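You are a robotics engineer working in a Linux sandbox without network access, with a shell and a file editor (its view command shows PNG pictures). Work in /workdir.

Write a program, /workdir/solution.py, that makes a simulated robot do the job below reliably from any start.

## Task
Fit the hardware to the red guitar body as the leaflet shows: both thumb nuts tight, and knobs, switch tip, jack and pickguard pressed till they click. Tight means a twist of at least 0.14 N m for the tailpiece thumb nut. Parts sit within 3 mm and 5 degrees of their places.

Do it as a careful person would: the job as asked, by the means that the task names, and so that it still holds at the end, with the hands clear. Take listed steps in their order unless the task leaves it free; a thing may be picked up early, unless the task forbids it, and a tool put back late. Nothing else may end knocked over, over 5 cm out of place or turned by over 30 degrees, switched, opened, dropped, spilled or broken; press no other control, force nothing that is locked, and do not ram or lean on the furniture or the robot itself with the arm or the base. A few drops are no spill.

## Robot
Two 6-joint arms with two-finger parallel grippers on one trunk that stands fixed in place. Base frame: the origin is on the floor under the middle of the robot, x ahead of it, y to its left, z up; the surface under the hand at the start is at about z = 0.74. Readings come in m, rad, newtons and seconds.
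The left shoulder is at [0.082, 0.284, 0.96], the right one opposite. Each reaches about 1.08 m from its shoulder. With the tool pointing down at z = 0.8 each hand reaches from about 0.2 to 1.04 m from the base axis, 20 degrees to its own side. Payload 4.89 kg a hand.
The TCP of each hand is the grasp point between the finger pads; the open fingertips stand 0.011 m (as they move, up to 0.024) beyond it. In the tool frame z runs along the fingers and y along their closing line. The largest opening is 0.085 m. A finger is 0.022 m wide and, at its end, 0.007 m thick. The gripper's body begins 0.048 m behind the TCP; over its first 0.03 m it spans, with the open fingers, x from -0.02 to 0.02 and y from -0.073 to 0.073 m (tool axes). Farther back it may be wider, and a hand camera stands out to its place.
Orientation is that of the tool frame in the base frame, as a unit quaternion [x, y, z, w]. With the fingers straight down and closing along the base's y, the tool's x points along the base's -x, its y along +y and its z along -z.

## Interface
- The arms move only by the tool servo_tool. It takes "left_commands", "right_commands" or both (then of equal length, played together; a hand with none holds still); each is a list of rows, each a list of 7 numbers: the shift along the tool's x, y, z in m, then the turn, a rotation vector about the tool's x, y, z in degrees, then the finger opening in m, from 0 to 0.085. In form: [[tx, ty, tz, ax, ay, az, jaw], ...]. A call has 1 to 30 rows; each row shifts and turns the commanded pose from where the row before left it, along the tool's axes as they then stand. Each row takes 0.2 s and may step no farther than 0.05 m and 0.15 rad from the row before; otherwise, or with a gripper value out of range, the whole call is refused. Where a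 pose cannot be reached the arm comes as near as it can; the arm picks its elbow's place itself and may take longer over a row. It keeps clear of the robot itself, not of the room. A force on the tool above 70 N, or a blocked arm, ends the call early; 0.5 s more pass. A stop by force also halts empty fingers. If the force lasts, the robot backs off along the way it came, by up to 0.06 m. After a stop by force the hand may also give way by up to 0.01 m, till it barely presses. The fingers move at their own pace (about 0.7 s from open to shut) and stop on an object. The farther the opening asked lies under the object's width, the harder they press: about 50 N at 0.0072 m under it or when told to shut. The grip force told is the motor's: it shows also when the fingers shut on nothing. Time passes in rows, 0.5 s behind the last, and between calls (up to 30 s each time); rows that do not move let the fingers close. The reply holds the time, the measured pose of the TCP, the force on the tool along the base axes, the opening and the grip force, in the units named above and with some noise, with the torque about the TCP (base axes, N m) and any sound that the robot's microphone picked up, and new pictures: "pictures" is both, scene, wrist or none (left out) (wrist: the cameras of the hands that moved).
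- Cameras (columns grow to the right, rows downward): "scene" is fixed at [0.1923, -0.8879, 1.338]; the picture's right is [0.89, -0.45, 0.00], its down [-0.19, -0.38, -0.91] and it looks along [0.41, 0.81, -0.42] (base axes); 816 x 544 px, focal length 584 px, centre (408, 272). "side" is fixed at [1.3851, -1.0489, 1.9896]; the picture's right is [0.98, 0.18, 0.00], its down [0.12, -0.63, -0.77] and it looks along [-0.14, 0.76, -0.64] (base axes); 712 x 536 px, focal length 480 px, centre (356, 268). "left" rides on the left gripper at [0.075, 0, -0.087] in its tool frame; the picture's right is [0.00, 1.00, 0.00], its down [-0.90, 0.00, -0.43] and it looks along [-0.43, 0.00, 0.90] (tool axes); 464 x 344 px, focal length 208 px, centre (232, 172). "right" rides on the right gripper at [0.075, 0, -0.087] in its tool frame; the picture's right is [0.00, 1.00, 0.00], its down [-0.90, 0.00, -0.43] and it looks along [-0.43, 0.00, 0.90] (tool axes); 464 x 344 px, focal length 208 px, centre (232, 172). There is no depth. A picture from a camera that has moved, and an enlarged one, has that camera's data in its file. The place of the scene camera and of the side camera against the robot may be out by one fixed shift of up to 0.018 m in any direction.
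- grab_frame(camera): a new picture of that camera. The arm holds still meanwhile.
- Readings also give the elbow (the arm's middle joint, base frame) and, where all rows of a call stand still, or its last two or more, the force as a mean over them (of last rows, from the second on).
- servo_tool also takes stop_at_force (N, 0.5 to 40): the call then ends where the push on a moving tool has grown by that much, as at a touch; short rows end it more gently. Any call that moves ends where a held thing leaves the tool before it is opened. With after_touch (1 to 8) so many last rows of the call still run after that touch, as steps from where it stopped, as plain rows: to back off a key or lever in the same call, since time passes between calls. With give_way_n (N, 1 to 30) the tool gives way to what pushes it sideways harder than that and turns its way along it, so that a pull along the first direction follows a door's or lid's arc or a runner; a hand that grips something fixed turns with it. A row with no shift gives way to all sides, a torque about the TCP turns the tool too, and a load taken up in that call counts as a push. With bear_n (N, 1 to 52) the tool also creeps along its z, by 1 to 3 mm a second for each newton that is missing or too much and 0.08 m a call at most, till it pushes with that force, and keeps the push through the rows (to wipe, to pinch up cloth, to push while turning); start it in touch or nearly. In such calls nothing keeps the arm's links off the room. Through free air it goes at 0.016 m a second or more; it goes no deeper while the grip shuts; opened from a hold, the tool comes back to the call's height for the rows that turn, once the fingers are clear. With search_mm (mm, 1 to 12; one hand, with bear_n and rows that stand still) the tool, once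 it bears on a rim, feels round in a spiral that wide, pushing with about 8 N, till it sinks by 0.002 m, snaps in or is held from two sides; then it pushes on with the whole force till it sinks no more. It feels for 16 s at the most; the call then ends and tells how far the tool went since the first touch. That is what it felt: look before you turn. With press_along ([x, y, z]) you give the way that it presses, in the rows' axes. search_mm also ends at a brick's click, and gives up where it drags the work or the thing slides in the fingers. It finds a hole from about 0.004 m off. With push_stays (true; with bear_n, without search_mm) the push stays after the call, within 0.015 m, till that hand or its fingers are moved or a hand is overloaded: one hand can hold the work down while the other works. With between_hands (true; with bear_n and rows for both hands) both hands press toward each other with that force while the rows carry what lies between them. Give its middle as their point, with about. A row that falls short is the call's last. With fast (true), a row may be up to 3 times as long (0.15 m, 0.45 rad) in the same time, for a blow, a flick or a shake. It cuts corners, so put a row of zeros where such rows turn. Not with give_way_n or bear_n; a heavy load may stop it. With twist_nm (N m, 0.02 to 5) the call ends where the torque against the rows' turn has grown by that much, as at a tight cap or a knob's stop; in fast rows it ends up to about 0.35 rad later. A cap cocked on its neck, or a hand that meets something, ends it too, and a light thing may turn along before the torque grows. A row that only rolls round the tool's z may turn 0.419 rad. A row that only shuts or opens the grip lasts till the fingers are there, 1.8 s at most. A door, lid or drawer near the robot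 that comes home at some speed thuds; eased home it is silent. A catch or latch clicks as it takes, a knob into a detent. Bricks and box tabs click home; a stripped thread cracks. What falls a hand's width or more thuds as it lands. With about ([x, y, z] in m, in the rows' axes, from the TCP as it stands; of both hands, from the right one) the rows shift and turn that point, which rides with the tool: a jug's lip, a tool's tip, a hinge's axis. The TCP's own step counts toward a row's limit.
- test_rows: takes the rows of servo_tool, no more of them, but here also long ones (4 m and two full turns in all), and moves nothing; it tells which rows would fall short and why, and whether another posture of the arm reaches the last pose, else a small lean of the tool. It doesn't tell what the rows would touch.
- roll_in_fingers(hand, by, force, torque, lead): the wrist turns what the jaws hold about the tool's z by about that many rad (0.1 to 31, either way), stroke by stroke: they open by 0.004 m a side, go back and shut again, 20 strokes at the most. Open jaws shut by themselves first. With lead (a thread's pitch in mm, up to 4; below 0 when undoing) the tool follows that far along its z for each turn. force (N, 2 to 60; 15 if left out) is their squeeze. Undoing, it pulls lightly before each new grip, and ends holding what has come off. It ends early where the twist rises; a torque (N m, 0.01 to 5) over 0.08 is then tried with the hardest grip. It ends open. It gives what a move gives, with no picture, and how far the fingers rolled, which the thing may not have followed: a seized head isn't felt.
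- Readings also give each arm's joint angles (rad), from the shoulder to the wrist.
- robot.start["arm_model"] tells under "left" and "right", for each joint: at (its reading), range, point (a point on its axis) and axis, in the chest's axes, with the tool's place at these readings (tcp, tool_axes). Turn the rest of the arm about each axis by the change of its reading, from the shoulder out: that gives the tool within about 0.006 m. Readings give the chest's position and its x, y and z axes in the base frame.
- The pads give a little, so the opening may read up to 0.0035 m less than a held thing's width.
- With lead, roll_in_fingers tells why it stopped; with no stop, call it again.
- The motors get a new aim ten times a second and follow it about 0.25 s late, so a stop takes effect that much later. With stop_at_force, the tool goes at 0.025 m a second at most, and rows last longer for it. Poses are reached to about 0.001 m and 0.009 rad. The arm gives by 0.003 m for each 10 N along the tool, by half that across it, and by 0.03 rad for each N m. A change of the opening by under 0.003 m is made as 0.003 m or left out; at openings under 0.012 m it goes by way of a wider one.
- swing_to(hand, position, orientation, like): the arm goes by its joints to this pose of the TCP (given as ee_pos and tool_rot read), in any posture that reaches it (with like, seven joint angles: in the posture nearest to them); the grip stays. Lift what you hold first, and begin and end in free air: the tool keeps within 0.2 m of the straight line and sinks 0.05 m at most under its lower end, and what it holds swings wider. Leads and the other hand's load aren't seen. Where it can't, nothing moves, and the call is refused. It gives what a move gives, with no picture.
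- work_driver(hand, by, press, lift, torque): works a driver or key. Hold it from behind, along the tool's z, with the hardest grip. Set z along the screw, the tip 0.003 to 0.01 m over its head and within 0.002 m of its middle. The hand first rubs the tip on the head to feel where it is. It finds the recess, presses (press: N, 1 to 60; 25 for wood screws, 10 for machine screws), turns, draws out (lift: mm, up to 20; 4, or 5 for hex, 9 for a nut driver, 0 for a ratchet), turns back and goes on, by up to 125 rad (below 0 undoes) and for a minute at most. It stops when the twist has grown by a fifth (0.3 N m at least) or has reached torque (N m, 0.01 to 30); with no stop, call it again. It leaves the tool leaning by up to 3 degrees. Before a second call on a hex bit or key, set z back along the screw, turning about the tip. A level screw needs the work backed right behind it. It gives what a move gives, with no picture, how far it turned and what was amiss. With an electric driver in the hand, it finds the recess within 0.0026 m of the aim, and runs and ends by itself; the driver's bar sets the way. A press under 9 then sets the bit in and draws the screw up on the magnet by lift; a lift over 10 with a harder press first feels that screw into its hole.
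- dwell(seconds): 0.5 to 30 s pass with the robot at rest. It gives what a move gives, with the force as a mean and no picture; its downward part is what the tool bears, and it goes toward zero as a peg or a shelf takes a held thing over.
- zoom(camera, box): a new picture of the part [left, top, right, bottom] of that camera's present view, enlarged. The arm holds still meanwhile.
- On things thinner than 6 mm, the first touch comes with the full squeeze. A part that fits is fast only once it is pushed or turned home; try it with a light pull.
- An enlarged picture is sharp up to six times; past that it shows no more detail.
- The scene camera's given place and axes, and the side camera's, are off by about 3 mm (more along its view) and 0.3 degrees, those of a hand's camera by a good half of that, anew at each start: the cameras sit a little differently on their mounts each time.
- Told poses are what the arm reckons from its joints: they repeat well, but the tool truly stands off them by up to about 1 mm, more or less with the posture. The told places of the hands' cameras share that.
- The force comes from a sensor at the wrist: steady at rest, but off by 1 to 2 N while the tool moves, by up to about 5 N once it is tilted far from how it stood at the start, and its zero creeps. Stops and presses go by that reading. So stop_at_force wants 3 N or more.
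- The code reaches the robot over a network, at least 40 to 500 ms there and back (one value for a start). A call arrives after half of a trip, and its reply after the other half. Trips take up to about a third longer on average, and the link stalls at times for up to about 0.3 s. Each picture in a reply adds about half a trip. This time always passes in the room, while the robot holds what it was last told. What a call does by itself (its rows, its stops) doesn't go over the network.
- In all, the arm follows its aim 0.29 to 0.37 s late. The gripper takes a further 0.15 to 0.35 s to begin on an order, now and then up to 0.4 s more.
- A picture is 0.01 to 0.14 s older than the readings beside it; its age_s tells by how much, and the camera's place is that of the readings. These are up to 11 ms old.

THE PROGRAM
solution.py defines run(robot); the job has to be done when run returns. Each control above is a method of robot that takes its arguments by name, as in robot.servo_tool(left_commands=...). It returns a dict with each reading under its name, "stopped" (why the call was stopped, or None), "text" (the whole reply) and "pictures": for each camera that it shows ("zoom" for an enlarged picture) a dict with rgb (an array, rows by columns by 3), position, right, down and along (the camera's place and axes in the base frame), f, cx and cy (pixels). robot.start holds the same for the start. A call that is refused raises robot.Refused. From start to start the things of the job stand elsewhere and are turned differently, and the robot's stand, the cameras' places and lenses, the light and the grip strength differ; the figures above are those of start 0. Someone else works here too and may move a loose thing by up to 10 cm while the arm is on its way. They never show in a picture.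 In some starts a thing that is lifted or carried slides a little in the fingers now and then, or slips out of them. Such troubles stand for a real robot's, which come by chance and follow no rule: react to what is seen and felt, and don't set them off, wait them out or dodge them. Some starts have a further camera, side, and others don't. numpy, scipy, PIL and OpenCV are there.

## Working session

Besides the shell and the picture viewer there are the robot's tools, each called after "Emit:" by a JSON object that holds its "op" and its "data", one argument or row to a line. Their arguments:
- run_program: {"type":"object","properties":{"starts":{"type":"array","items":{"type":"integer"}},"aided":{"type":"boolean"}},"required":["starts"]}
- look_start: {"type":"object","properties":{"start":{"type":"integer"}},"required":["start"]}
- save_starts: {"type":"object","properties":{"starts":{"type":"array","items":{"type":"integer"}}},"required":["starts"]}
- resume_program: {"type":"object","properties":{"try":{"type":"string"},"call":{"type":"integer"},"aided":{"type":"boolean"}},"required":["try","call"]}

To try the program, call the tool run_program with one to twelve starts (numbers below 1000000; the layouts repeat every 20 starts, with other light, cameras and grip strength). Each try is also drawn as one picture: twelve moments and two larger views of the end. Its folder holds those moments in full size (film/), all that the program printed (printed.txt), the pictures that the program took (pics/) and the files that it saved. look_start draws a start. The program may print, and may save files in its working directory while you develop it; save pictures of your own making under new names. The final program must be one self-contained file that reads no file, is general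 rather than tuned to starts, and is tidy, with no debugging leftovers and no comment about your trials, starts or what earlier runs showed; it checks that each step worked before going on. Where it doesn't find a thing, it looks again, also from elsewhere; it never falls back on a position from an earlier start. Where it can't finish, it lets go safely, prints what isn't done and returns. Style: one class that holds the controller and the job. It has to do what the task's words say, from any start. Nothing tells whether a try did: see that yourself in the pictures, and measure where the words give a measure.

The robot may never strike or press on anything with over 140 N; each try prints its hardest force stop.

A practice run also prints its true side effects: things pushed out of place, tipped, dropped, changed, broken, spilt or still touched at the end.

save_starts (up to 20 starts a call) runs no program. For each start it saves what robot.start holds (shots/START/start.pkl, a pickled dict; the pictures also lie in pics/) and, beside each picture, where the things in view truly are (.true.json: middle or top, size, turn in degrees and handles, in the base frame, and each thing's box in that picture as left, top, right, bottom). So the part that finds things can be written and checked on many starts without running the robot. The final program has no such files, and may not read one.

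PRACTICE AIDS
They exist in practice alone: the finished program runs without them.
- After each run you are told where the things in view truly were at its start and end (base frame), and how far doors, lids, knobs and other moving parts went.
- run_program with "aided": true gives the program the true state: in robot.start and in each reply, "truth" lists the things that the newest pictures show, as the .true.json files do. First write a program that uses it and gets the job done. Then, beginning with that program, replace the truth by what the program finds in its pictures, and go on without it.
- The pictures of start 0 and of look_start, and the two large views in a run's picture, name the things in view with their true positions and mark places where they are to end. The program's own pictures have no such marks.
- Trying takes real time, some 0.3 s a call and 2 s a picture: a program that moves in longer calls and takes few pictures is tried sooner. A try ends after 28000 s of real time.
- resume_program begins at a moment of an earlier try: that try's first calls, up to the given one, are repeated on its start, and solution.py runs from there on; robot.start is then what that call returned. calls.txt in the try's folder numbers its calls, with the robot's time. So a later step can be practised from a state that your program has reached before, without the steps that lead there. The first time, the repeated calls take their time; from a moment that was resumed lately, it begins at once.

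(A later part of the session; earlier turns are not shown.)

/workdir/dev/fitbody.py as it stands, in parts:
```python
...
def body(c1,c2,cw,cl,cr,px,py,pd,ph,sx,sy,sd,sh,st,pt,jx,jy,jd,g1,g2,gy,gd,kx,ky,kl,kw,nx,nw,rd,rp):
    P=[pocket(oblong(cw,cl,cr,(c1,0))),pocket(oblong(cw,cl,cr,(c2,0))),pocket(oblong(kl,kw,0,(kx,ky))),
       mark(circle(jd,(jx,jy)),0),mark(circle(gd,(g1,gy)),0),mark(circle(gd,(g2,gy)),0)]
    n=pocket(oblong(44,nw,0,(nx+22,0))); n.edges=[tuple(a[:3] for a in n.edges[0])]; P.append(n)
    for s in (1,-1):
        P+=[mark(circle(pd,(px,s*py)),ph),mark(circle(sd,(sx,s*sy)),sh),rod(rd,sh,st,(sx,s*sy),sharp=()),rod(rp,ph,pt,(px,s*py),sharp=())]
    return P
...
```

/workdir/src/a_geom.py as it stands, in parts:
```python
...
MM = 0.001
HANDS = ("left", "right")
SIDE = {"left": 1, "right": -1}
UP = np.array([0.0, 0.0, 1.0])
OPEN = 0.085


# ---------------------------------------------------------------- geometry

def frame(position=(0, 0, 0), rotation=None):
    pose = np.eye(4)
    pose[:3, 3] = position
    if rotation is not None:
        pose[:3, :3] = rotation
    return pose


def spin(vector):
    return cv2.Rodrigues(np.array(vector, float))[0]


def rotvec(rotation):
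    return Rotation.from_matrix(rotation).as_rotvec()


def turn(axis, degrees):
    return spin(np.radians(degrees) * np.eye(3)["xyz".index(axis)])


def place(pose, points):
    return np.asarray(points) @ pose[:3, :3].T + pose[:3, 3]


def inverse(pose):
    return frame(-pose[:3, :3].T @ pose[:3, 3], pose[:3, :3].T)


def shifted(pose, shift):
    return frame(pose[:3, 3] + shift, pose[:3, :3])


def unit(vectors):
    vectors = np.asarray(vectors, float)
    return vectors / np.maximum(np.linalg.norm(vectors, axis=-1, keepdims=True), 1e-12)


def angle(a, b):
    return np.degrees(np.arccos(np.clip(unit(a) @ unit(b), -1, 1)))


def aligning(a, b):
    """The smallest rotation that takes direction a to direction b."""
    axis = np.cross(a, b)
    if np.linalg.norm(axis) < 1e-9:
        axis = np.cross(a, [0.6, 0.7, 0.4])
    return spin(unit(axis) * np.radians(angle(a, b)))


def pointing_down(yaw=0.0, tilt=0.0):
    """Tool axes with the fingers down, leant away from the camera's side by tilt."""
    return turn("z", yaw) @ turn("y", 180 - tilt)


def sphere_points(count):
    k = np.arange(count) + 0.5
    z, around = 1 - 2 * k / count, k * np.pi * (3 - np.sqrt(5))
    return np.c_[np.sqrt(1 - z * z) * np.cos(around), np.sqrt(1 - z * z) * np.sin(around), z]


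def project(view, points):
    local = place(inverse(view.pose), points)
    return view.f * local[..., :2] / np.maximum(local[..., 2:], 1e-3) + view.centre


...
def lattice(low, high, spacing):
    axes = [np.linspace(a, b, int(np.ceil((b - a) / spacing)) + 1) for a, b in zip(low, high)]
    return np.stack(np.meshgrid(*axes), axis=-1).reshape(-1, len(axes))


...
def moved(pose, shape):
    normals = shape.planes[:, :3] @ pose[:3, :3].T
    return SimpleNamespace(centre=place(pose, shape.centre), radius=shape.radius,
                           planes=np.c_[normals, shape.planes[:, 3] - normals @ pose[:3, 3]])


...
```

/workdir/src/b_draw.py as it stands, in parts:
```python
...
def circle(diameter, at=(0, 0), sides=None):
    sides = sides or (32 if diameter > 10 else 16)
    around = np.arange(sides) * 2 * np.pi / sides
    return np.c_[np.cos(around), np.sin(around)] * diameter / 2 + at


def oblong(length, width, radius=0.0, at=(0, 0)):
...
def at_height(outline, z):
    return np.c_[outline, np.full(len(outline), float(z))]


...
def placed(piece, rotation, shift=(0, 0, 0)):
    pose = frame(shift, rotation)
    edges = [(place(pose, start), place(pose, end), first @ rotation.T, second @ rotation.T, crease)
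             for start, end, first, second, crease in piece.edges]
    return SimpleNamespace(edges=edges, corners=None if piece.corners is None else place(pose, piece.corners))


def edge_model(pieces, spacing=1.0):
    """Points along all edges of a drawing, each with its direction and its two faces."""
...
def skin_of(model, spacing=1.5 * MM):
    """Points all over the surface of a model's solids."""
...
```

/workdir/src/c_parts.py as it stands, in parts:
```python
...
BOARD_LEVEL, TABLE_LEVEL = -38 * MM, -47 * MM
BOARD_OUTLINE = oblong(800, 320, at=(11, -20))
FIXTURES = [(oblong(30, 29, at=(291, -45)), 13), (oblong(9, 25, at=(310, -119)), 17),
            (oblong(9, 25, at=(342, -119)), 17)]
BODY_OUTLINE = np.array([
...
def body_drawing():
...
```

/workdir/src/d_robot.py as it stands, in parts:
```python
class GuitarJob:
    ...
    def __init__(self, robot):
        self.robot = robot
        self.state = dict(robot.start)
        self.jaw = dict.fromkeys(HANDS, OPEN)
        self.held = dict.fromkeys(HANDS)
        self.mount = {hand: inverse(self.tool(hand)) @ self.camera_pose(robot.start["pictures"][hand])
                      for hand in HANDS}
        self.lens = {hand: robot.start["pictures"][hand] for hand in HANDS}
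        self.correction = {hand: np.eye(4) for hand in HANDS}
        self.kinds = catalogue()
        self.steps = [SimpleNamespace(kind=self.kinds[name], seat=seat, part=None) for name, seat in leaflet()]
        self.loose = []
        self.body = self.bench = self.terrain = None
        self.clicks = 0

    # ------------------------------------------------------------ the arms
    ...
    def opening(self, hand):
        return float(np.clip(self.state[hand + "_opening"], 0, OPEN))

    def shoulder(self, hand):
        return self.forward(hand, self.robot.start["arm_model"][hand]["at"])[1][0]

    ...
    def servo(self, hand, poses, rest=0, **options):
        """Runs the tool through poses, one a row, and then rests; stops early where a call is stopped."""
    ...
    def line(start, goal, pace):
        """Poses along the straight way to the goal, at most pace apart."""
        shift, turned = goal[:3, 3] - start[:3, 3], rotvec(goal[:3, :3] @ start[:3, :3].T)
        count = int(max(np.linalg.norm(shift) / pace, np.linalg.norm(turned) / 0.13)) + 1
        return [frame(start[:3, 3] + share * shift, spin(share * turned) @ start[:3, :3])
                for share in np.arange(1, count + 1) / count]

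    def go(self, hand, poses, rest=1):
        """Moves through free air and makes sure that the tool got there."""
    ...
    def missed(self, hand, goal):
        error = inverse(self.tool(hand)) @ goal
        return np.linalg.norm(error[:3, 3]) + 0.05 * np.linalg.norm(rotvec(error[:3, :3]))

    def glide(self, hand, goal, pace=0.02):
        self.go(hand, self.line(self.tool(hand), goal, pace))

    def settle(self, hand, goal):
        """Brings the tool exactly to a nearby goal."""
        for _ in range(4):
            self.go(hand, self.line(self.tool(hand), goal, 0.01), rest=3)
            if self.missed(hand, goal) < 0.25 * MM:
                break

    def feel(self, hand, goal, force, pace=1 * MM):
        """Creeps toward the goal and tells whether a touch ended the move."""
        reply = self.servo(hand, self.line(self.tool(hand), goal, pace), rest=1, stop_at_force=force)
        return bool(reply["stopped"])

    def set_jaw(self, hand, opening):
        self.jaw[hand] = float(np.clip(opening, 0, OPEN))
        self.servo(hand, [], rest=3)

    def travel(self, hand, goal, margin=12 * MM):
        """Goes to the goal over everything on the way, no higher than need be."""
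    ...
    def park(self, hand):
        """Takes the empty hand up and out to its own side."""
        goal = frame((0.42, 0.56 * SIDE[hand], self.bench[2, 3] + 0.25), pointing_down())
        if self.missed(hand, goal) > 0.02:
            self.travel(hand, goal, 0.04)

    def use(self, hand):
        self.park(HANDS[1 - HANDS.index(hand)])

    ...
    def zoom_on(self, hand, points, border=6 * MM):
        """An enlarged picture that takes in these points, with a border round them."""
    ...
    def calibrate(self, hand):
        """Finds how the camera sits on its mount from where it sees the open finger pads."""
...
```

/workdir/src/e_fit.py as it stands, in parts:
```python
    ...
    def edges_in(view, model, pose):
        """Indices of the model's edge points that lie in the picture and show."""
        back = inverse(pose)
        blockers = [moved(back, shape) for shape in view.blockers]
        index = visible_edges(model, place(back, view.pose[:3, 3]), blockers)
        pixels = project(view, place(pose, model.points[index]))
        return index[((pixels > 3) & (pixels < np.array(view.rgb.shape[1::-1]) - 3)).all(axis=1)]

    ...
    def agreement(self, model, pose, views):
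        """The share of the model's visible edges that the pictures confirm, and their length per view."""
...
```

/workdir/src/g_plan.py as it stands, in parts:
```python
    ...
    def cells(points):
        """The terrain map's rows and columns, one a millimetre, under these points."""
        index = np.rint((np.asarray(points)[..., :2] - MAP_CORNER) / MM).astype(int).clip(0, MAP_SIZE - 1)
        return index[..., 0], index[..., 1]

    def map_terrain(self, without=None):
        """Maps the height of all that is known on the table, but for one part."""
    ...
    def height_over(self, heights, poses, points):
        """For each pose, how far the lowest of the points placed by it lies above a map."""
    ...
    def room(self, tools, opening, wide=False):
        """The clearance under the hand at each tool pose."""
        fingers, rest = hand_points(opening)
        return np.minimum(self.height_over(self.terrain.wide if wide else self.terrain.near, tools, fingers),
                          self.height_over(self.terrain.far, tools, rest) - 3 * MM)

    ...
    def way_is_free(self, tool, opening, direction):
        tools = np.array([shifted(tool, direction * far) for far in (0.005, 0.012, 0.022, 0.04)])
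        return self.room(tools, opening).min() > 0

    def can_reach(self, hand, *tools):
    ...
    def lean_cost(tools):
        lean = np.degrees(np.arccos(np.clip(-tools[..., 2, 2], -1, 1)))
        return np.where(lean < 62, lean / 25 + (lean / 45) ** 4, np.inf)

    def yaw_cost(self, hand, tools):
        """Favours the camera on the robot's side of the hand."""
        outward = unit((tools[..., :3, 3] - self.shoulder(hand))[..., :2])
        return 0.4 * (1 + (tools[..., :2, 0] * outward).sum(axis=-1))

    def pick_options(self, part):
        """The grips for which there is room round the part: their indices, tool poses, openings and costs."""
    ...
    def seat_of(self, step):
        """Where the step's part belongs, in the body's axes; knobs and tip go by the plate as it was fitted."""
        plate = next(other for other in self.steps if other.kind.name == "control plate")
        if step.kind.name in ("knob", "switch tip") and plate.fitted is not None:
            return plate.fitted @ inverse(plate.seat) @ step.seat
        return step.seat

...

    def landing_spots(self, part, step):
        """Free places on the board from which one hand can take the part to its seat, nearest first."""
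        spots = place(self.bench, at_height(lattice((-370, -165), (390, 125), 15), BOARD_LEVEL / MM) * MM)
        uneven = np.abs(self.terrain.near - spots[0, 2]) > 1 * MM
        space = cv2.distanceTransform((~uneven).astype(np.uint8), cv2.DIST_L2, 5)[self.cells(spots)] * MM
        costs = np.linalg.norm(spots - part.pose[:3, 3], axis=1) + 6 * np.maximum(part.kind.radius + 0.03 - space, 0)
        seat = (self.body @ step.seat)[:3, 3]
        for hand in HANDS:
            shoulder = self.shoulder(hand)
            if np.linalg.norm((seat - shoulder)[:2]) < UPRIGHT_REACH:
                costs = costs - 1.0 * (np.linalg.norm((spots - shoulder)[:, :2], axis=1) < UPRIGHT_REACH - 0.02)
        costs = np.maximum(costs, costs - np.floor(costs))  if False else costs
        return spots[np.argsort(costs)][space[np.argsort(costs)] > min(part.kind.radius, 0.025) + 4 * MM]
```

```bash
cd /workdir && python3 - <<'E'
s=open('src/g_plan.py').read()
s=s[:s.index("    def landing_spots")]+'''    def landing_spots(self, hand, part, step):
        """Free places on the board, best first, from which a hand can take the part on to its seat."""
        if part.kind.name == "pickguard":
            return place(self.bench, [np.r_[RESTS, BOARD_LEVEL / MM] * MM])
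        spots = place(self.bench, at_height(lattice((-370, -165), (390, 125), 15), BOARD_LEVEL / MM) * MM)
        even = np.abs(self.terrain.near - spots[0, 2]) < 1 * MM
        space = cv2.distanceTransform(even.astype(np.uint8), cv2.DIST_L2, 5)[self.cells(spots)] * MM
        within = {one: np.linalg.norm((np.vstack([spots, (self.body @ step.seat)[:3, 3]]) - self.shoulder(one))[:, :2],
                                      axis=1) < UPRIGHT_REACH for one in HANDS}
        onward = np.any([within[one][:-1] & within[one][-1] for one in HANDS], axis=0)
        costs = np.linalg.norm(spots - part.pose[:3, 3], axis=1) + 12 * np.maximum(0.05 - space, 0)
        costs += 2.0 * ~onward + 1.0 * ~within[hand][:-1]
        chosen = []
        for k in np.argsort(costs):
            if space[k] > 0.022 and all(np.linalg.norm(spots[k] - other) > 0.04 for other in chosen):
                chosen.append(spots[k])
        return chosen[:6]

    def landing(self, hand, kind, spots, attitude, grip, width):
        """The part's pose for letting it go at the first spot and turn that suit, or None."""
        skin = kind.skin[::3]
        for spot in spots:
            poses = np.array([frame(spot, self.bench[:3, :3] @ turn("z", around)) @ attitude
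                              for around in range(0, 360, 180 if kind.name == "pickguard" else 15)])
            rise = np.maximum(-self.height_over(self.terrain.near, poses, skin),
                              0.5 * MM - self.room(poses @ grip, width + 6 * MM, True)).clip(0)
            if kind.name == "pickguard":
                free = rise < 0.02
            else:
                under = self.terrain.ground[self.cells(skin @ poses[:, :3, :3].transpose(0, 2, 1) + spot)]
                free = (rise < 1.5 * MM) & (under.min(axis=1) > spot[2] - 1 * MM)
            poses[:, 2, 3] += rise
            tools = poses @ grip
            for k in np.argsort(self.yaw_cost(hand, tools) + rise / (2 * MM)):
                back = -tools[k, :3, 2]
                if (free[k] and self.can_reach(hand, tools[k], shifted(tools[k], 0.04 * UP))
                        and self.way_is_free(tools[k], width + 6 * MM, back)):
                    return poses[k]
        return None

    def plan(self, part, step, favoured=None):
        """Chooses hand and grip: straight to the seat if that goes well, else to a place on the board."""
        self.map_terrain(without=part)
        kind = part.kind
        index, tools, spreads, costs = self.pick_options(part)
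        grips, widths = kind.grips.pose[index], kind.grips.width[index]
        if not len(index):
            raise RuntimeError(f"no room for the fingers round the {kind.name}")
        onward = {"seat": np.min([self.lean_cost(frame(rotation=one) @ grips) for one in kind.turns], axis=0)}
        attitudes = {}
        overturned = part.pose[2, 2] < -0.5 and kind.name != "thumb nut"
        for aim in ("upright", "lying")[:1 + overturned]:
            cost, attitudes[aim] = self.attitudes(kind, grips, widths, aim == "lying")
            onward[aim] = cost + (DETOUR if aim == "upright" else 3 * DETOUR) + 2 * part.detours
        best = SimpleNamespace(cost=np.inf)
        for aim, hand in itertools.product(onward, HANDS):
            distance = np.linalg.norm(tools[:, :3, 3] - self.shoulder(hand), axis=1)
            bounds = costs + onward[aim] + self.yaw_cost(hand, tools) + 3 * distance - 2 * (hand == favoured)
            spots, tried = None if aim == "seat" else self.landing_spots(hand, part, step), 0
            for k in np.argsort(bounds)[:3000]:
                if bounds[k] >= best.cost or tried > (600 if aim == "seat" else 40):
                    break
                back = -tools[k, :3, 2]
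                if not (self.can_reach(hand, tools[k], shifted(tools[k], 0.04 * back), shifted(tools[k], 0.05 * UP))
                        and self.way_is_free(tools[k], spreads[k], back)):
                    continue
                tried += 1
                if aim == "seat":
                    seating = self.seating(hand, step, grips[k], widths[k])
                    cost = bounds[k] - onward[aim][k] + seating.cost if seating else np.inf
                else:
                    pose = self.landing(hand, kind, spots, attitudes[aim][k], grips[k], widths[k])
                    cost = np.inf if pose is None else bounds[k]
                if cost < best.cost:
                    best = SimpleNamespace(cost=cost, aim=aim, hand=hand, grip=grips[k], width=widths[k],
                                           spread=spreads[k])
        if not np.isfinite(best.cost):
            raise RuntimeError(f"no way found to take the {kind.name}")
        return best
'''
open('src/g_plan.py','w').write(s)
s=open('src/a_geom.py').read()
s=s.replace("OPEN = 0.085\n","""OPEN = 0.085
UPRIGHT_REACH = 0.88
MAP_CORNER, MAP_SIZE = np.array([0.2, -0.9]), np.array([1200, 1800])
DETOUR = 6
""")
open('src/a_geom.py','w').write(s)
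s=open('src/c_parts.py').read()
s=s.replace("""FIXTURES = [(oblong(30, 29, at=(291, -45)), 13), (oblong(9, 25, at=(310, -119)), 17),
            (oblong(9, 25, at=(342, -119)), 17)]""","""RESTS = np.array([326, -119])
FIXTURES = [(oblong(30, 29, at=(291, -45)), 13), *[(oblong(9, 25, at=RESTS + (x, 0)), 17) for x in (-16, 16)]]""")
open('src/c_parts.py','w').write(s)
s=open('src/d_robot.py').read()
s=s.replace("seat=seat, part=None)","seat=seat, fitted=None)").replace("""        self.clicks = 0
""","""        self.body_skin = skin_of(edge_model(body_drawing()))
        self.clutter = np.zeros((0, 3))
        self.reachable = {}
""")
open('src/d_robot.py','w').write(s)
E
cat > src/h_steps.py <<'E'

    # ------------------------------------------------------------ looking closely

    def viewpoints(self, hand, target, height, offsets):
        """Tool poses, all turned alike, that put the camera at these offsets (outward, sideways) over the target."""
        outward = unit((target - self.shoulder(hand)) * [1, 1, 0])
        heading = np.degrees(np.arctan2(outward[1], outward[0]))
        for back, tilt, rise in ((0, 0, 0), (0.04, 10, 0), (0.08, 20, 0), (0, 0, 0.05), (0.12, 28, 0.02),
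                                 (0.16, 34, 0.04), (0.16, 20, 0.1), (0.24, 35, 0.1)):
            axes = pointing_down(heading, tilt)
            eyes = [target + turn("z", heading) @ (out - back, side, height + rise) for out, side in offsets]
            tools = np.array([frame(eye - axes @ self.mount[hand][:3, 3], axes) for eye in eyes])
            if self.room(tools, OPEN, True).min() > 0.02 and self.can_reach(hand, *tools):
                return tools
        raise RuntimeError(f"the {hand} hand has no view of that place")

    def look_round(self, hand, target, radius, height=0.18):
        """Enlarged pictures of a place from three sides."""
        self.use(hand)
        self.jaw[hand] = OPEN
        self.map_terrain()
        views = []
        for tool in self.viewpoints(hand, target, height, ((0.0, 0.075), (-0.085, 0), (0.0, -0.075))):
            self.travel(hand, tool)
            views.append(self.zoom_on(hand, target + radius * sphere_points(30)))
        return views

    def assembly(self):
        """The edge model of the body with all that is fitted to it."""
        pieces = body_drawing()
        for step in self.steps:
            if step.fitted is not None:
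                pieces += [placed(piece, step.fitted[:3, :3], step.fitted[:3, 3] / MM) for piece in step.kind.drawing]
        return edge_model(pieces, 2.0)

    def nearest_hand(self, point):
        return min(HANDS, key=lambda hand: np.linalg.norm(point - self.shoulder(hand)))

    # ------------------------------------------------------------ taking and setting down

    def pick(self, part, plan):
        """Grasps the part, after a last look from just behind the grip, and lifts it."""
        hand, kind = plan.hand, part.kind
        self.use(hand)
        self.map_terrain()
        self.jaw[hand] = min(plan.spread + 0.012, OPEN)
        goal = part.pose @ plan.grip
        self.travel(hand, shifted(goal, -0.04 * goal[:3, 2]), 6 * MM)
        self.servo(hand, [], rest=2)
        view = self.zoom_on(hand, place(part.pose, kind.corners), 10 * MM)
        sight = aligning(UP, unit(part.pose[:3, 3] - view.pose[:3, 3]))
        pose = self.fit(kind.model, part.pose, [view], prior=(part.pose, sight, (3, 3, 0.4, 1.5, 1.5, 4)))
        if self.agreement(kind.model, pose, [view])[0] < 0.38:
            raise RuntimeError(f"the {kind.name} is no longer where it was")
        part.pose, goal = pose, pose @ plan.grip
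        self.jaw[hand] = plan.spread
        self.settle(hand, shifted(goal, -0.022 * goal[:3, 2]))
        if self.feel(hand, goal, 5, 1.5 * MM):
            if self.missed(hand, goal) > 3 * MM:
                part.failed.append(goal)
                self.withdraw(hand)
                raise RuntimeError(f"the fingers met something on the way to the {kind.name}")
            self.servo(hand, [shifted(self.tool(hand), 0.6 * MM * UP)], rest=2)
        else:
            self.settle(hand, goal)
        self.set_jaw(hand, 0.0)
        if not -4.5 * MM < self.opening(hand) - plan.width < 5 * MM:
            part.failed.append(goal)
            self.set_jaw(hand, plan.spread)
            self.withdraw(hand)
            raise RuntimeError(f"the fingers missed the {kind.name}")
        grip = inverse(self.tool(hand)) @ part.pose
        grip[1, 3] = inverse(plan.grip)[1, 3]
        self.held[hand] = SimpleNamespace(kind=kind, pose=grip, width=plan.width, part=part)
        self.map_terrain(without=part)
        self.glide(hand, shifted(self.tool(hand), 0.035 * UP), 6 * MM)
        self.measure_held(hand)

    def withdraw(self, hand, distance=0.035):
        """Draws the empty fingers back along the tool."""
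        for _ in range(2):
            tool = self.tool(hand)
            if not self.servo(hand, self.line(tool, shifted(tool, -distance * tool[:3, 2]), 7 * MM))["stopped"]:
                break

    def measure_held(self, hand):
        """Finds how the part sits in the fingers; tells whether it has slid since it was last seen."""
        held, tool = self.held[hand], self.tool(hand)
        if self.opening(hand) < held.width - 5 * MM and self.opening(hand) < 4 * MM:
            raise RuntimeError(f"the {held.kind.name} slipped out of the fingers")
        model = held.kind.model
        view = self.zoom_on(hand, place(tool @ held.pose, held.kind.corners), 7 * MM)
        view.pose, view.blockers = inverse(view.tool) @ view.pose, [moved(inverse(view.tool), shape)
                                                                    for shape in view.blockers]
        pose = self.fit(model, held.pose, [view], (1.6, 1, 0.6, 0.4, 0.3),
                        (held.pose, np.eye(3), (0.8, 0.4, 0.5, 1, 1.5, 1)))
        score = self.agreement(model, pose, [view])[0]
        held.pose, held.score, held.view = pose, score, view
        return False

    def locate_body(self, hand, near):
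        """Measures the body anew round a place on it, from where the hand now is."""
        held, views = self.held[hand], []
        for side in (-1, 1):
            middle = near + self.tool(hand)[:3, :3] @ (0.02, 0.045 * side, 0)
            views.append(self.zoom_on(hand, middle + lattice((-0.05, -0.05, 0), (0.05, 0.05, 0), 1.0)))
            if held:
                views[-1].blockers += [moved(views[-1].tool @ held.pose, shape) for shape in held.kind.model.solids.values()]
        model = self.assembly()
        level = frame(self.body[:3, 3], aligning(self.body[:3, 2], UP) @ self.body[:3, :3])
        pose = self.fit(model, self.body, views, (3, 2, 1.2, 0.8, 0.5), (level, np.eye(3), (3, 3, 1, 0.15, 0.15, 1)))
        self.body_score, self.body_views = self.agreement(model, pose, views), views
        self.body = pose
E
cat > dev/devbase.py <<'E'


# ======================= development only
import time as _time, pickle as _pickle
np.set_printoptions(precision=2, suppress=True, linewidth=200)
NAMES={'black pickup':'black','cream pickup':'cream','bridge':'saddle','tailpiece':'stop tail','thumb nut':'nut','jack':'jack','control plate':'plate','knob':'knob','switch tip':'tip','pickguard':'guard'}
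def P(T): return '%s mm %s deg'%((T[:3,3]*1e3).round(2),np.degrees(rotvec(T[:3,:3])).round(2))
def overlay(job,name,view,model,pose,scale=2):
    im=cv2.resize(view.rgb,None,fx=scale,fy=scale,interpolation=cv2.INTER_CUBIC)
    for u in project(view,place(pose,model.points[job.edges_in(view,model,pose)])): cv2.circle(im,(int((u[0]*scale-.5)*16),int((u[1]*scale-.5)*16)),12,(0,255,0),-1,cv2.LINE_AA,4)
    cv2.imwrite('o%04d_%s.jpg'%(job.calls,name.replace(' ','_')),im[...,::-1])
class Dev(GuitarJob):
    calls=0; verbose=False
    def __init__(s,robot):
        s.T={}; s.logf=open('log.txt','w'); super().__init__(robot); s.note()
    def log(s,*a): print('[%d %.0fs]'%(s.calls,s.state['clock']),*a,file=s.logf,flush=True)
    def note(s):
        for t in s.state.get('truth',[]):
            if 'size' in t:
                for k in [k for k in s.T if k[0]==t['name'] and (np.linalg.norm(np.subtract(k[1],t['centre']))<0.012 or not any(w in k[0] for w in('knob','nut','patch')))]: del s.T[k]
                s.T[(t['name'],tuple(t['centre']))]=t
    def call(s,control,**a):
        r=super().call(control,**a); s.calls+=1; s.note()
        extra=[l for l in r['text'].split('\n') if l and not l.startswith(('left','right','clock','chest','pictures','stopped: None'))]
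        if control!='zoom' and (extra or r['stopped']): s.log('  >',control,'| STOP' if r['stopped'] else '',' | '.join(extra)[:700])
        return r
    def aided_setup(s):
        for h in HANDS:
            s.go(h,s.line(s.tool(h),frame([0.62,0.22*SIDE[h],1.05],pointing_down()),0.04),3); s.call('grab_frame',camera=h)
        B=[t for t in s.T.values() if 'body' in t['name']][0]['centre']
        s.body=frame([B[0]+0.001,B[1]+0.0055,0.787],turn('z',-90)); s.bench=s.body.copy(); s.map_terrain()
        for h in HANDS:
            s.travel(h,frame([B[0]-0.12,B[1]+0.3*SIDE[h],1.0],pointing_down())); s.call('grab_frame',camera=h)
            s.log('calibrate',h,s.calibrate(h),P(s.correction[h]))
        for t in s.T.values():
            for n,w in NAMES.items():
                if w in t['name']: s.loose.append(SimpleNamespace(kind=s.kinds[n],pose=frame(t['centre'],turn('z',t['yaw'])),failed=[],detours=0,truth=t,fresh=True))
        pts=[np.array(t['centre'])+lattice((-0.04,-0.007,0.007),(0.04,0.007,0.007),0.002) for t in s.T.values() if 'plug' in t['name']]
        s.clutter=np.vstack(pts+[place(s.bench,lattice((-0.27,0.185,0.2),(0.22,0.3,0.2),0.003))])
    def aided_inspect(s,hand,part):
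        k=part.kind; views=s.look_round(hand,part.pose[:3,3],k.radius); c=part.pose[:3,3]
        Rs=[part.pose[:3,:3]]
        if part.fresh:
            t=part.truth; tl=t['tilt']
            if k.round: Rs=[turn('z',a)@turn('y',tl) for a in range(0,360,20)] if 0<tl<180 else [turn('z',a)@turn('y',tl) for a in (0,20,40)]
            else: Rs=[turn('z',t['yaw']+a)@spin(np.radians(tl)*np.array([np.cos(b),np.sin(b),0])) for a in (0,90,180,270) for b in (np.arange(8)*np.pi/4 if tl>3 else [0])]
        ps=[s.fit(k.model,frame(c,R),views,(4,2.5,1.5,1)) for R in Rs]; sc=[s.agreement(k.model,p,views)[0] for p in ps]
        part.pose=s.fit(k.model,ps[int(np.argmax(sc))],views,(1,.6,.4)); part.fresh=False
        s.log('inspect',k.name,hand,'%.2f'%max(sc),P(part.pose),'tilt %.1f'%angle(part.pose[:3,2],UP))
        overlay(s,'insp_'+k.name,views[1],k.model,part.pose)
E
cat > dev/x1.py <<'E'
def run(robot):
    j=Dev(robot); j.aided_setup()
    def F(h): return 'F %s w %.1f'%(np.array(j.state[h+'_force']),j.opening(h)*1e3)
    for step in j.steps:
        k=step.kind
        try:
            part=min([p for p in j.loose if p.kind is k],key=lambda p:p.truth['tilt'])
            h=j.nearest_hand(part.pose[:3,3]); j.aided_inspect(h,part)
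            t=_time.process_time(); plan=j.plan(part,step,h); h=plan.hand
            j.log('plan',plan.aim,h,'cost %.1f'%plan.cost,'in hand',P(inverse(plan.grip)),plan.width,plan.spread,'t %.1f'%(_time.process_time()-t))
            if plan.aim!='seat': print(k.name,'needs',plan.aim); continue
            j.pick(part,plan); held=j.held[h]; j.loose=[p for p in j.loose if p is not part]
            j.log('held',P(held.pose),'%.2f'%held.score,F(h)); overlay(j,'held_'+k.name,held.view,k.model,held.pose)
            st=j.seating(h,step,inverse(held.pose),held.width); j.log('short',st.short)
            goal=lambda up:shifted(j.body@j.seat_of(step)@st.turn,up*MM*UP)@inverse(held.pose)
            up=lambda:(j.tool(h)[:3,3]-goal(0)[:3,3])*1e3
            j.travel(h,goal(k.entry+10),6*MM); j.settle(h,goal(k.entry+10))
            b0=j.body; j.locate_body(h,(j.body@step.seat)[:3,3]); j.log('body',P(inverse(b0)@j.body),j.body_score)
            for i,v in enumerate(j.body_views): overlay(j,'body%d'%i,v,j.assembly(),j.body)
            j.settle(h,goal(k.entry+4)); j.measure_held(h); j.log('held',P(held.pose),'%.2f'%held.score,F(h)); overlay(j,'hover_'+k.name,held.view,k.model,held.pose)
            j.settle(h,goal(k.entry+4)); j.log('settled',up())
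            r=j.feel(h,goal(-6),6); j.log('feel',r,up(),F(h))
            if up()[2]>3+st.short*1e3 or k.clicks:
                ax=(j.tool(h)[:3,:3].T@-UP).tolist()
                j.servo(h,[],rest=5,bear_n=45 if k.clicks else 10,search_mm=3,press_along=ax); j.log('search',up(),F(h))
            j.measure_held(h); j.log('held',P(held.pose),'%.2f'%held.score,F(h)); overlay(j,'seated_'+k.name,held.view,k.model,held.pose)
            if k.name=='thumb nut':
                for i in range(4):
                    r=j.call('roll_in_fingers',hand=h,by=20,force=15,torque=0.2,lead=1.0); j.log('roll',up(),F(h))
                    if 'twist' in r['text'] or 'torque of' in r['text']: break
                j.jaw[h]=held.width+0.008
            j.set_jaw(h,held.width+6*MM); j.held[h]=None; j.withdraw(h)
            seat=j.body@j.seat_of(step)@st.turn; part.pose=seat
            views=j.look_round(h,seat[:3,3],max(k.radius,0.06))
            j.body=j.fit(j.assembly(),j.body,views,(2,1.2,.8,.5))
            ps=[j.fit(k.model,shifted(seat,dz*MM*UP),views,(2.5,1.5,1,.6)) for dz in (-4,0,4,8,12)]; sc=[j.agreement(k.model,p,views)[0] for p in ps]; pose=ps[int(np.argmax(sc))]
            step.fitted=inverse(j.body)@pose
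            j.log('RESULT',k.name,(step.fitted[:3,3]*1e3),'seat',j.seat_of(step)[:3,3]*1e3,'tilt %.1f'%angle(pose[:3,2],UP),'%.2f'%max(sc)); overlay(j,'done_'+k.name,views[1],k.model,pose)
        except RuntimeError as e:
            j.log('ERROR',k.name,e); print('ERROR',k.name,e)
            for h in HANDS:
                if j.held[h]: j.set_jaw(h,j.held[h].width+0.008); j.held[h]=None; j.withdraw(h)
    for h in HANDS: j.park(h)
E
cat > mk.sh <<'E'
#!/bin/bash
# usage: mk.sh [dev tail]
cd /workdir
if [ -n "$1" ]; then cat src/[a-y]_*.py dev/devbase.py dev/$1.py > solution.py; else cat src/*.py > solution.py; fi
python3 -m py_compile solution.py && wc -l solution.py
E
chmod +x mk.sh; ./mk.sh x1; python3 -m pyflakes solution.py 2>&1 | head
```

```text
1207 solution.py
python3.13: No module named pyflakes
```

Emit:
{"op": "run_program", "data": {
  "starts": [7],
  "aided": true
}}

```text
start 7: the program ran to its end; ended at 873 s after 535 calls; force stops 0; side effects: none; picture: runs/009_start7/film.png
truly, at the start (base frame, m): cream bar pickup middle [0.808, 0.257, 0.761], turned 137.0 degrees; black bar pickup middle [0.939, 0.304, 0.752], turned -117.0 degrees; six-saddle bridge middle [0.608, 0.37, 0.755], turned 92.0 degrees; stop tailpiece middle [0.592, 0.298, 0.754], turned 31.0 degrees; control plate middle [0.855, -0.274, 0.764], turned 84.0 degrees; amber control knob middle [0.776, -0.271, 0.757], turned -112.0 degrees; amber control knob middle [0.76, -0.325, 0.757], turned -90.0 degrees; amber control knob middle [0.562, -0.31, 0.757], turned 83.0 degrees; tailpiece thumb nut middle [0.689, 0.304, 0.754], turned -36.0 degrees; tailpiece thumb nut middle [0.667, 0.229, 0.754], turned -153.0 degrees; switch tip middle [0.687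, -0.249, 0.755], turned 145.0 degrees; output jack cup middle [0.721, -0.379, 0.762], turned 36.0 degrees; raised pickguard middle [0.613, -0.271, 0.758], turned -90.0 degrees; half-size guitar body middle [0.734, -0.005, 0.779], turned -90.0 degrees; guitar work board middle [0.715, -0.01, 0.752], turned -90.0 degrees; blue patch plug middle [0.805, 0.432, 0.747], turned -90.0 degrees
truly, at the end (base frame, m): cream bar pickup middle [0.736, -0.086, 0.784], turned 90.0 degrees; black bar pickup middle [0.939, 0.304, 0.752], turned -114.0 degrees; six-saddle bridge middle [0.735, 0.044, 0.798], turned 90.0 degrees; stop tailpiece middle [0.734, 0.088, 0.795], turned 90.0 degrees; control plate middle [0.646, 0.069, 0.788], turned -90.0 degrees; amber control knob middle [0.646, 0.114, 0.799], turned -68.0 degrees; amber control knob middle [0.646, 0.081, 0.799], turned -42.0 degrees; amber control knob middle [0.646, 0.048, 0.799], turned 128.0 degrees; tailpiece thumb nut middle [0.616, 0.337, 0.754], turned -30.0 degrees; tailpiece thumb nut middle [0.667, 0.229, 0.754], turned -153.0 degrees; switch tip middle [0.646, 0.019, 0.803], turned -14.0 degrees; output jack cup middle [0.714, 0.142, 0.783], turned 105.0 degrees; raised pickguard middle [0.665, -0.075, 0.789], turned -90.0 degrees
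ERROR black pickup the left hand was stopped: stopped in row 8 (left hand): the held thing left the tool; the commanded pose is now the measured one
ERROR thumb nut the thumb nut is no longer where it was
ERROR thumb nut the thumb nut is no longer where it was
```

```bash
cd /workdir && cut -c1-420 runs/009_start7/log.txt | grep -v '^\[[0-9]* [0-9]*s\] settled'
```

```text
[2 8s]   > grab_frame  taken
[4 10s]   > grab_frame  taken
[6 13s]   > grab_frame  taken
[8 13s] calibrate left True [-0.35 -0.78  1.12] mm [ 0.07 -0.1  -0.07] deg
[10 15s]   > grab_frame  taken
[12 15s] calibrate right True [0.81 0.3  2.42] mm [ 0.02 -0.04 -0.2 ] deg
[19 26s] inspect black pickup left 0.72 [939.46 303.5  751.49] mm [  0.1   -0.27 -26.64] deg tilt 0.3
[19 26s] plan seat left cost 6.5 in hand [-10.39   0.    39.26] mm [  -0. -150.   -0.] deg 0.0343 0.048 t 0.3
[34 52s] held [-10.27   0.19  38.96] mm [  -0.36 -150.02   -0.13] deg 0.76 F [-0.1  0.2 -1.6] w 34.1
[34 52s] short 0.0006135276849281164
[35 55s]   > servo_tool | STOP heard: thud | stopped in row 8 (left hand): the held thing left the tool; the commanded pose is now the measured one
[35 55s] ERROR black pickup the left hand was stopped: stopped in row 8 (left hand): the held thing left the tool; the commanded pose is now the measured one
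[43 65s] inspect cream pickup left 0.80 [808.19 256.93 761.6 ] mm [   0.71   -0.81 -132.86] deg tilt 0.9
[43 65s] plan seat left cost 2.4 in hand [ 0.   0.  27.3] mm [-180.   -0.   -0.] deg 0.0343 0.048 t 0.2
[58 91s] held [-0.36  0.06 27.79] mm [-179.96    0.02    0.38] deg 0.77 F [-0.3 -1.2 -1.4] w 34.1
[58 91s] short 0.0
[65 101s] body [-0.52 -0.07  0.43] mm [0.09 0.08 0.05] deg (np.float64(0.9190525580444255), np.float64(0.1913085393315928))
[70 108s] held [-0.34  0.12 27.89] mm [179.68  -0.28  -0.12] deg 0.77 F [-0.7 -0.5 -1.2] w 34.1
[75 120s]   > servo_tool | STOP stopped in row 23 (left hand): the force on the tool changed by as much as was asked; the commanded pose now lies on the row's line, as far along as the tool got
[75 120s] feel True [ 0.31 -0.02  1.71] F [0.7 0.1 0.8] w 34.1
[76 120s] held [-0.49  0.11 28.08] mm [179.74  -0.22   0.26] deg 0.65 F [0.7 0.1 0.8] w 34.1
[84 132s] RESULT cream pickup [86.6   0.34 -2.48] seat [86.2  0.  -4. ] tilt 1.5 0.62
[90 141s] inspect bridge left 0.78 [608.19 369.81 756.4 ] mm [   0.18   -2.84 -177.56] deg tilt 1.8
[90 141s] plan seat left cost 1.6 in hand [-0.  -0.  18.4] mm [-180.   -0.   -0.] deg 0.013000000000000001 0.027 t 0.1
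[105 166s] held [-0.03 -0.11 18.1 ] mm [179.75   0.15  -0.2 ] deg 0.82 F [ 0.1 -0.2 -1.1] w 12.8
[105 166s] short 0.0
[112 176s] body [ 0.61 -0.22 -0.34] mm [-0.11 -0.05 -0.02] deg (np.float64(0.7136824972912595), np.float64(0.3698113520494237))
[117 183s] held [-0.16 -0.06 18.19] mm [179.77  -0.08   0.35] deg 0.86 F [ 0.8 -0.6  0.6] w 12.8
[122 194s]   > servo_tool | STOP stopped in row 19 (left hand): the force on the tool changed by as much as was asked; the commanded pose now lies on the row's line, as far along as the tool got
[122 194s] feel True [0.37 0.09 0.71] F [-0.3 -1.3  0.7] w 12.8
[123 194s] held [-0.17 -0.05 18.26] mm [179.67  -0.06   0.42] deg 0.86 F [-0.3 -1.3  0.7] w 12.8
[131 205s] RESULT bridge [-43.85  -0.15  12.11] seat [-44.    0.   11.6] tilt 0.2 0.79
[137 213s] inspect tailpiece left 0.64 [592.06 297.85 755.05] mm [  0.37   0.55 121.27] deg tilt 0.5
[137 213s] plan seat left cost 1.3 in hand [ 0.    0.   18.53] mm [-180.   -0.   -0.] deg 0.0176 0.032 t 0.1
[152 239s] held [ 0.41 -0.22 19.52] mm [179.18  -0.95   0.63] deg 0.77 F [ 0.7 -0.2 -1.2] w 18.0
[152 239s] short 0.0
[159 249s] body [ 0.69 -0.2  -0.61] mm [ 0.08 -0.16 -0.06] deg (np.float64(0.8176362059090088), np.float64(0.3523134245442485))
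[164 256s] held [ 0.45 -0.07 19.14] mm [179.02   0.     0.74] deg 0.80 F [ 0.7 -0.5 -1. ] w 18.0
[169 269s]   > servo_tool | STOP stopped in row 27 (left hand): the force on the tool changed by as much as was asked; the commanded pose now lies on the row's line, as far along as the tool got
[169 269s] feel True [-0.29 -0.32  0.51] F [0.4 0.  0.5] w 18.0
[170 269s] held [ 0.52 -0.03 18.7 ] mm [179.09   0.    -0.05] deg 0.77 F [0.4 0.  0.5] w 18.0
[178 280s] RESULT tailpiece [-87.38  -0.67   9.67] seat [-88.    0.    8.8] tilt 2.6 0.62
[184 288s] inspect thumb nut left 0.66 [689.13 303.98 754.61] mm [-0.01 -0.27 21.51] deg tilt 0.3
[184 288s] plan seat left cost 1.3 in hand [-0.    0.   19.42] mm [ 46.59 173.87   0.  ] deg 0.021 0.035 t 0.3
[187 291s] ERROR thumb nut the thumb nut is no longer where it was
[193 298s] inspect thumb nut left 0.01 [690.64 304.6  753.74] mm [-2.14  0.24 21.42] deg tilt 2.1
[193 298s] plan seat left cost 1.4 in hand [-0.    0.   19.42] mm [ 46.59 173.87   0.  ] deg 0.021 0.035 t 0.3
[196 301s] ERROR thumb nut the thumb nut is no longer where it was
[203 313s] inspect jack right 0.61 [ 721.43 -379.45  763.58] mm [-0.01  0.01  5.83] deg tilt 0.0
[203 313s] plan seat right cost 2.2 in hand [ 0.    0.   31.78] mm [  -0. -180.   -0.] deg 0.0148 0.028999999999999998 t 2.0
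[218 340s] held [ 0.2   0.26 32.06] mm [  0.23 179.62  -1.85] deg 0.84 F [ 0.4 -0.2 -0.7] w 16.1
[218 340s] short 0.0
[225 351s] body [ 0.25 -0.34  0.04] mm [-0.    0.21 -0.19] deg (np.float64(0.7607769685077707), np.float64(0.6528635742395504))
[230 358s] held [ 0.48  0.23 32.19] mm [  0.17 179.33  -1.8 ] deg 0.60 F [0.3 0.2 0. ] w 14.1
[235 371s]   > servo_tool | STOP stopped in row 25 (right hand): the force on the tool changed by as much as was asked; the commanded pose now lies on the row's line, as far along as the tool got
[235 371s] feel True [ 0.21 -0.2   1.74] F [ 0.6 -0.7  1.5] w 14.1
[236 377s]   > servo_tool | STOP the right tool went since the first touch: [-0.0008, -0.0005, -0.0024] | heard: snap | stopped in row 5 (right hand): it sank and bears again, or is held from two sides; the commanded pose is now the measured one
[236 377s] search [-0.79 -0.9  -0.96] F [-3.  -4.7  2.3] w 14.1
[237 377s] held [-0.05  0.22 31.78] mm [  0.19 179.18  -1.93] deg 0.46 F [-3.  -4.7  2.3] w 14.1
[245 388s] RESULT jack [-141.81  -19.77   -4.9 ] seat [-142.    -20.     -4.35] tilt 1.9 0.60
[251 396s] inspect control plate right 0.68 [ 855.03 -274.78  766.68] mm [-0.13 -0.03 83.85] deg tilt 0.1
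[251 396s] plan seat right cost 5.0 in hand [-0.   -0.   18.75] mm [-180.   -0.   -0.] deg 0.0292 0.043000000000000003 t 0.7
[266 424s] held [ 0.69 -0.02 19.22] mm [-179.81   -1.03   -2.82] deg 0.60 F [ 0.7 -0.3 -1.2] w 29.3
[266 424s] short 0.0017449835142230859
[274 438s] body [ 0.07 -1.44  1.27] mm [-0.02 -0.89 -0.25] deg (np.float64(0.7740606806958692), np.float64(0.3347176066977312))
[279 446s] held [ 1.17 -0.04 19.41] mm [-179.39   -0.29   -0.96] deg 0.76 F [ 0.3 -0.5 -1.3] w 28.8
[284 455s]   > servo_tool | STOP stopped in row 9 (right hand): the force on the tool changed by as much as was asked; the commanded pose now lies on the row's line, as far along as the tool got
[284 455s] feel True [ 0.93 -0.2  14.1 ] F [ 0.9 -0.8 -0.4] w 28.8
[285 459s]   > servo_tool | STOP the right tool went since the first touch: [0.0004, -0.0014, -0.0116] | stopped in row 5 (right hand): it sank and bears again, or is held from two sides; the commanded pose is now the measured one
[285 459s] search [ 1.33 -1.5   2.2 ] F [-0.3 -0.7  0.6] w 28.8
[286 459s] held [ 1.16 -0.01 19.27] mm [-179.34   -0.07   -1.6 ] deg 0.78 F [-0.3 -0.7  0.6] w 28.8
[294 470s] RESULT control plate [-68.56 -89.08   1.48] seat [-69.1 -89.    1.5] tilt 1.6 0.75
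[300 478s] inspect knob right 0.60 [ 776.34 -271.57  758.12] mm [-0.68  0.21  4.91] deg tilt 0.7
[300 478s] plan seat right cost 1.7 in hand [ 0.    0.   18.68] mm [  -0. -180.   -0.] deg 0.022 0.036 t 1.8
[315 505s] held [ 0.06 -0.02 18.7 ] mm [  -0.17 -179.76    0.79] deg 0.79 F [ 0.6 -0.1 -0.8] w 20.5
[315 505s] short 0.0
[322 515s] body [-0.13 -0.18  0.13] mm [0.01 0.09 0.07] deg (np.float64(0.7523954614281811), np.float64(0.9004268405864349))
[327 522s] held [ 0.03 -0.02 18.84] mm [  -0.23 -179.69    0.68] deg 0.74 F [ 0.5 -0.3 -0.3] w 20.5
[332 534s]   > servo_tool | STOP stopped in row 19 (right hand): the force on the tool changed by as much as was asked; the commanded pose now lies on the row's line, as far along as the tool got
[332 534s] feel True [ 0.87 -0.3   0.88] F [ 0.7 -0.1  1.4] w 20.5
[333 542s]   > servo_tool | STOP the right tool went since the first touch: [0.0004, -0.0014, -0.0017] | heard: snap | stopped in row 5 (right hand): it sank and bears again, or is held from two sides; the commanded pose is now the measured one
[333 542s] search [ 1.37 -1.4  -0.82] F [ 0.5 -1.   3.3] w 20.5
[334 542s] held [-0.1   0.07 18.53] mm [  -0.23 -177.86    0.62] deg 0.78 F [ 0.5 -1.   3.3] w 20.5
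[342 553s] RESULT knob [-113.46  -88.75   11.56] seat [-113.57  -89.41   11.93] tilt 0.9 0.59
[348 561s] inspect knob right 0.62 [ 760.32 -325.52  757.82] mm [-0.36 -0.83 22.04] deg tilt 0.9
[348 561s] plan seat right cost 1.6 in hand [-0.   -0.   18.68] mm [ 23.49 178.46   0.  ] deg 0.022 0.036 t 1.8
[363 588s] held [ 0.44 -0.01 19.88] mm [ -23.85 -177.88    1.57] deg 0.78 F [ 0.5 -0.3 -0.3] w 21.6
[363 588s] short 0.0
[370 599s] body [-0.02 -0.6   0.76] mm [0.43 0.02 0.09] deg (np.float64(0.7183858044106933), np.float64(0.8170687662751899))
[375 606s] held [ 0.51  0.02 19.88] mm [ -23.86 -177.88    2.  ] deg 0.77 F [ 0.8  0.1 -0.5] w 21.6
[380 616s]   > servo_tool | STOP stopped in row 11 (right hand): the force on the tool changed by as much as was asked; the commanded pose now lies on the row's line, as far along as the tool got
[380 616s] feel True [-0.61  0.06 10.15] F [ 0.5 -0.2  0.9] w 21.6
[381 621s]   > servo_tool | STOP the right tool went since the first touch: [0.0015, -0.0012, -0.0126] | heard: snap | stopped in row 5 (right hand): it sank and bears again, or is held from two sides; the commanded pose is now the measured one
[381 621s] search [ 0.79 -1.04 -2.55] F [ 1.  -0.4 -0.1] w 21.6
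[382 621s] held [-0.15 -0.1  18.86] mm [ -23.61 -176.06    2.12] deg 0.70 F [ 1.  -0.4 -0.1] w 21.6
[390 631s] RESULT knob [-80.46 -88.98  11.57] seat [-80.57 -89.37  11.96] tilt 0.4 0.63
[396 639s] inspect knob right 0.59 [ 562.25 -310.35  757.8 ] mm [-0.49  0.79 39.83] deg tilt 0.9
[396 639s] plan seat right cost 1.1 in hand [-0.    0.   18.68] mm [ 46.59 173.87   0.  ] deg 0.022 0.036 t 0.8
[411 664s] held [ 0.3  -0.07 18.52] mm [ 46.32 173.57   0.18] deg 0.78 F [ 0.4 -0.4 -0.7] w 20.9
[411 664s] short 0.0
[418 674s] body [-0.04 -0.39 -0.05] mm [-0.01 -0.07  0.13] deg (np.float64(0.697887509342203), np.float64(0.614399561687611))
[423 682s] held [ 0.3  -0.04 18.64] mm [ 46.32 173.66  -0.04] deg 0.77 F [ 0.7 -0.3 -0.5] w 20.9
[428 692s]   > servo_tool | STOP stopped in row 14 (right hand): the force on the tool changed by as much as was asked; the commanded pose now lies on the row's line, as far along as the tool got
[428 692s] feel True [ 0.56 -0.32  5.02] F [ 2.1 -0.2  0.2] w 20.9
[429 702s]   > servo_tool | STOP the right tool went since the first touch: [0.0019, -0.0005, -0.006] | heard: snap | stopped in row 5 (right hand): it sank and bears again, or is held from two sides; the commanded pose is now the measured one
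[429 702s] search [ 2.36 -0.32 -5.68] F [-0.8  0.2  3.1] w 20.5
[430 702s] held [-0.15 -0.07 18.5 ] mm [ 46.21 173.19  -0.15] deg 0.17 F [-0.8  0.2  3.1] w 20.5
[438 713s] RESULT knob [-47.53 -88.98  11.42] seat [-47.57 -89.33  11.99] tilt 0.1 0.66
[444 720s] inspect switch tip right 0.75 [ 688.21 -246.77  755.4 ] mm [-108.45   25.74  104.7 ] deg tilt 90.2
[444 720s] plan seat right cost 13.5 in hand [ 3.    0.   24.35] mm [-155.88   -0.    -90.  ] deg 0.011800000000000001 0.026000000000000002 t 0.2
[459 746s] held [ 3.19 -0.12 24.49] mm [-156.21    0.27  -89.41] deg 0.79 F [ 0.2  0.7 -0.3] w 11.2
[459 746s] short 0.0
[466 757s] body [ 1.38  0.65 -1.21] mm [-0.08  0.06  0.29] deg (np.float64(0.6043530033050889), np.float64(0.8907115058727404))
[471 764s] held [ 3.22 -0.12 24.58] mm [156.22  -0.32  89.36] deg 0.63 F [ 0.8 -3.8 -1. ] w 10.8
[476 773s]   > servo_tool | STOP stopped in row 8 (right hand): the force on the tool changed by as much as was asked; the commanded pose now lies on the row's line, as far along as the tool got
[476 773s] feel True [ 0.71 -0.51  8.83] F [ 0.9 -4.  -0.3] w 10.8
[477 780s]   > servo_tool | STOP the right tool went since the first touch: [0.0011, 0.0017, -0.0119] | heard: snap | stopped in row 5 (right hand): it sank and bears again, or is held from two sides; the commanded pose is now the measured one
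[477 780s] search [ 1.81  1.29 -3.37] F [-2.2 -2.9  4.1] w 11.2
[478 780s] held [ 3.18 -0.15 24.56] mm [-156.08    0.15  -89.31] deg 0.37 F [-2.2 -2.9  4.1] w 11.2
[486 793s] RESULT switch tip [-18.77 -88.9   14.73] seat [-18.58 -89.39  15.82] tilt 1.0 0.59
[492 800s] inspect pickguard right 0.85 [ 613.75 -269.99  759.63] mm [ -1.63  -1.33 -90.47] deg tilt 1.9
[492 800s] plan seat right cost 2.9 in hand [20.    2.43 20.4 ] mm [-180.   -0.   -0.] deg 0.04373465346534654 0.057999999999999996 t 0.7
[507 827s] held [21.39  2.61 20.35] mm [-179.33    2.21   -1.56] deg 0.80 F [ 0.3  0.1 -0.5] w 42.9
[507 827s] short 0.0003965292684263151
[514 836s] body [ 0.26 -1.24  1.08] mm [0.38 0.11 0.14] deg (np.float64(0.6257479317619056), np.float64(0.29380980946722307))
[519 843s] held [21.52  2.58 19.84] mm [-179.26    2.47   -0.98] deg 0.91 F [ 0.4 -0.5 -0.4] w 42.9
[524 853s]   > servo_tool | STOP stopped in row 9 (right hand): the force on the tool changed by as much as was asked; the commanded pose now lies on the row's line, as far along as the tool got
[524 853s] feel True [-0.31  0.35  6.81] F [0.3 0.2 0.6] w 42.9
[525 857s]   > servo_tool | STOP the right tool went since the first touch: [0.0021, -0.0008, -0.0067] | stopped in row 5 (right hand): it sank and bears again, or is held from two sides; the commanded pose is now the measured one
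[525 857s] search [ 2.09 -0.65 -0.29] F [-1.1 -0.5  2.3] w 42.9
[526 857s] held [21.72  2.54 19.66] mm [-179.45    3.12   -0.12] deg 0.91 F [-1.1 -0.5  2.3] w 42.9
[534 868s] RESULT pickguard [ 74.39 -70.58   2.06] seat [ 74.25 -71.1    1.  ] tilt 1.3 0.82
```

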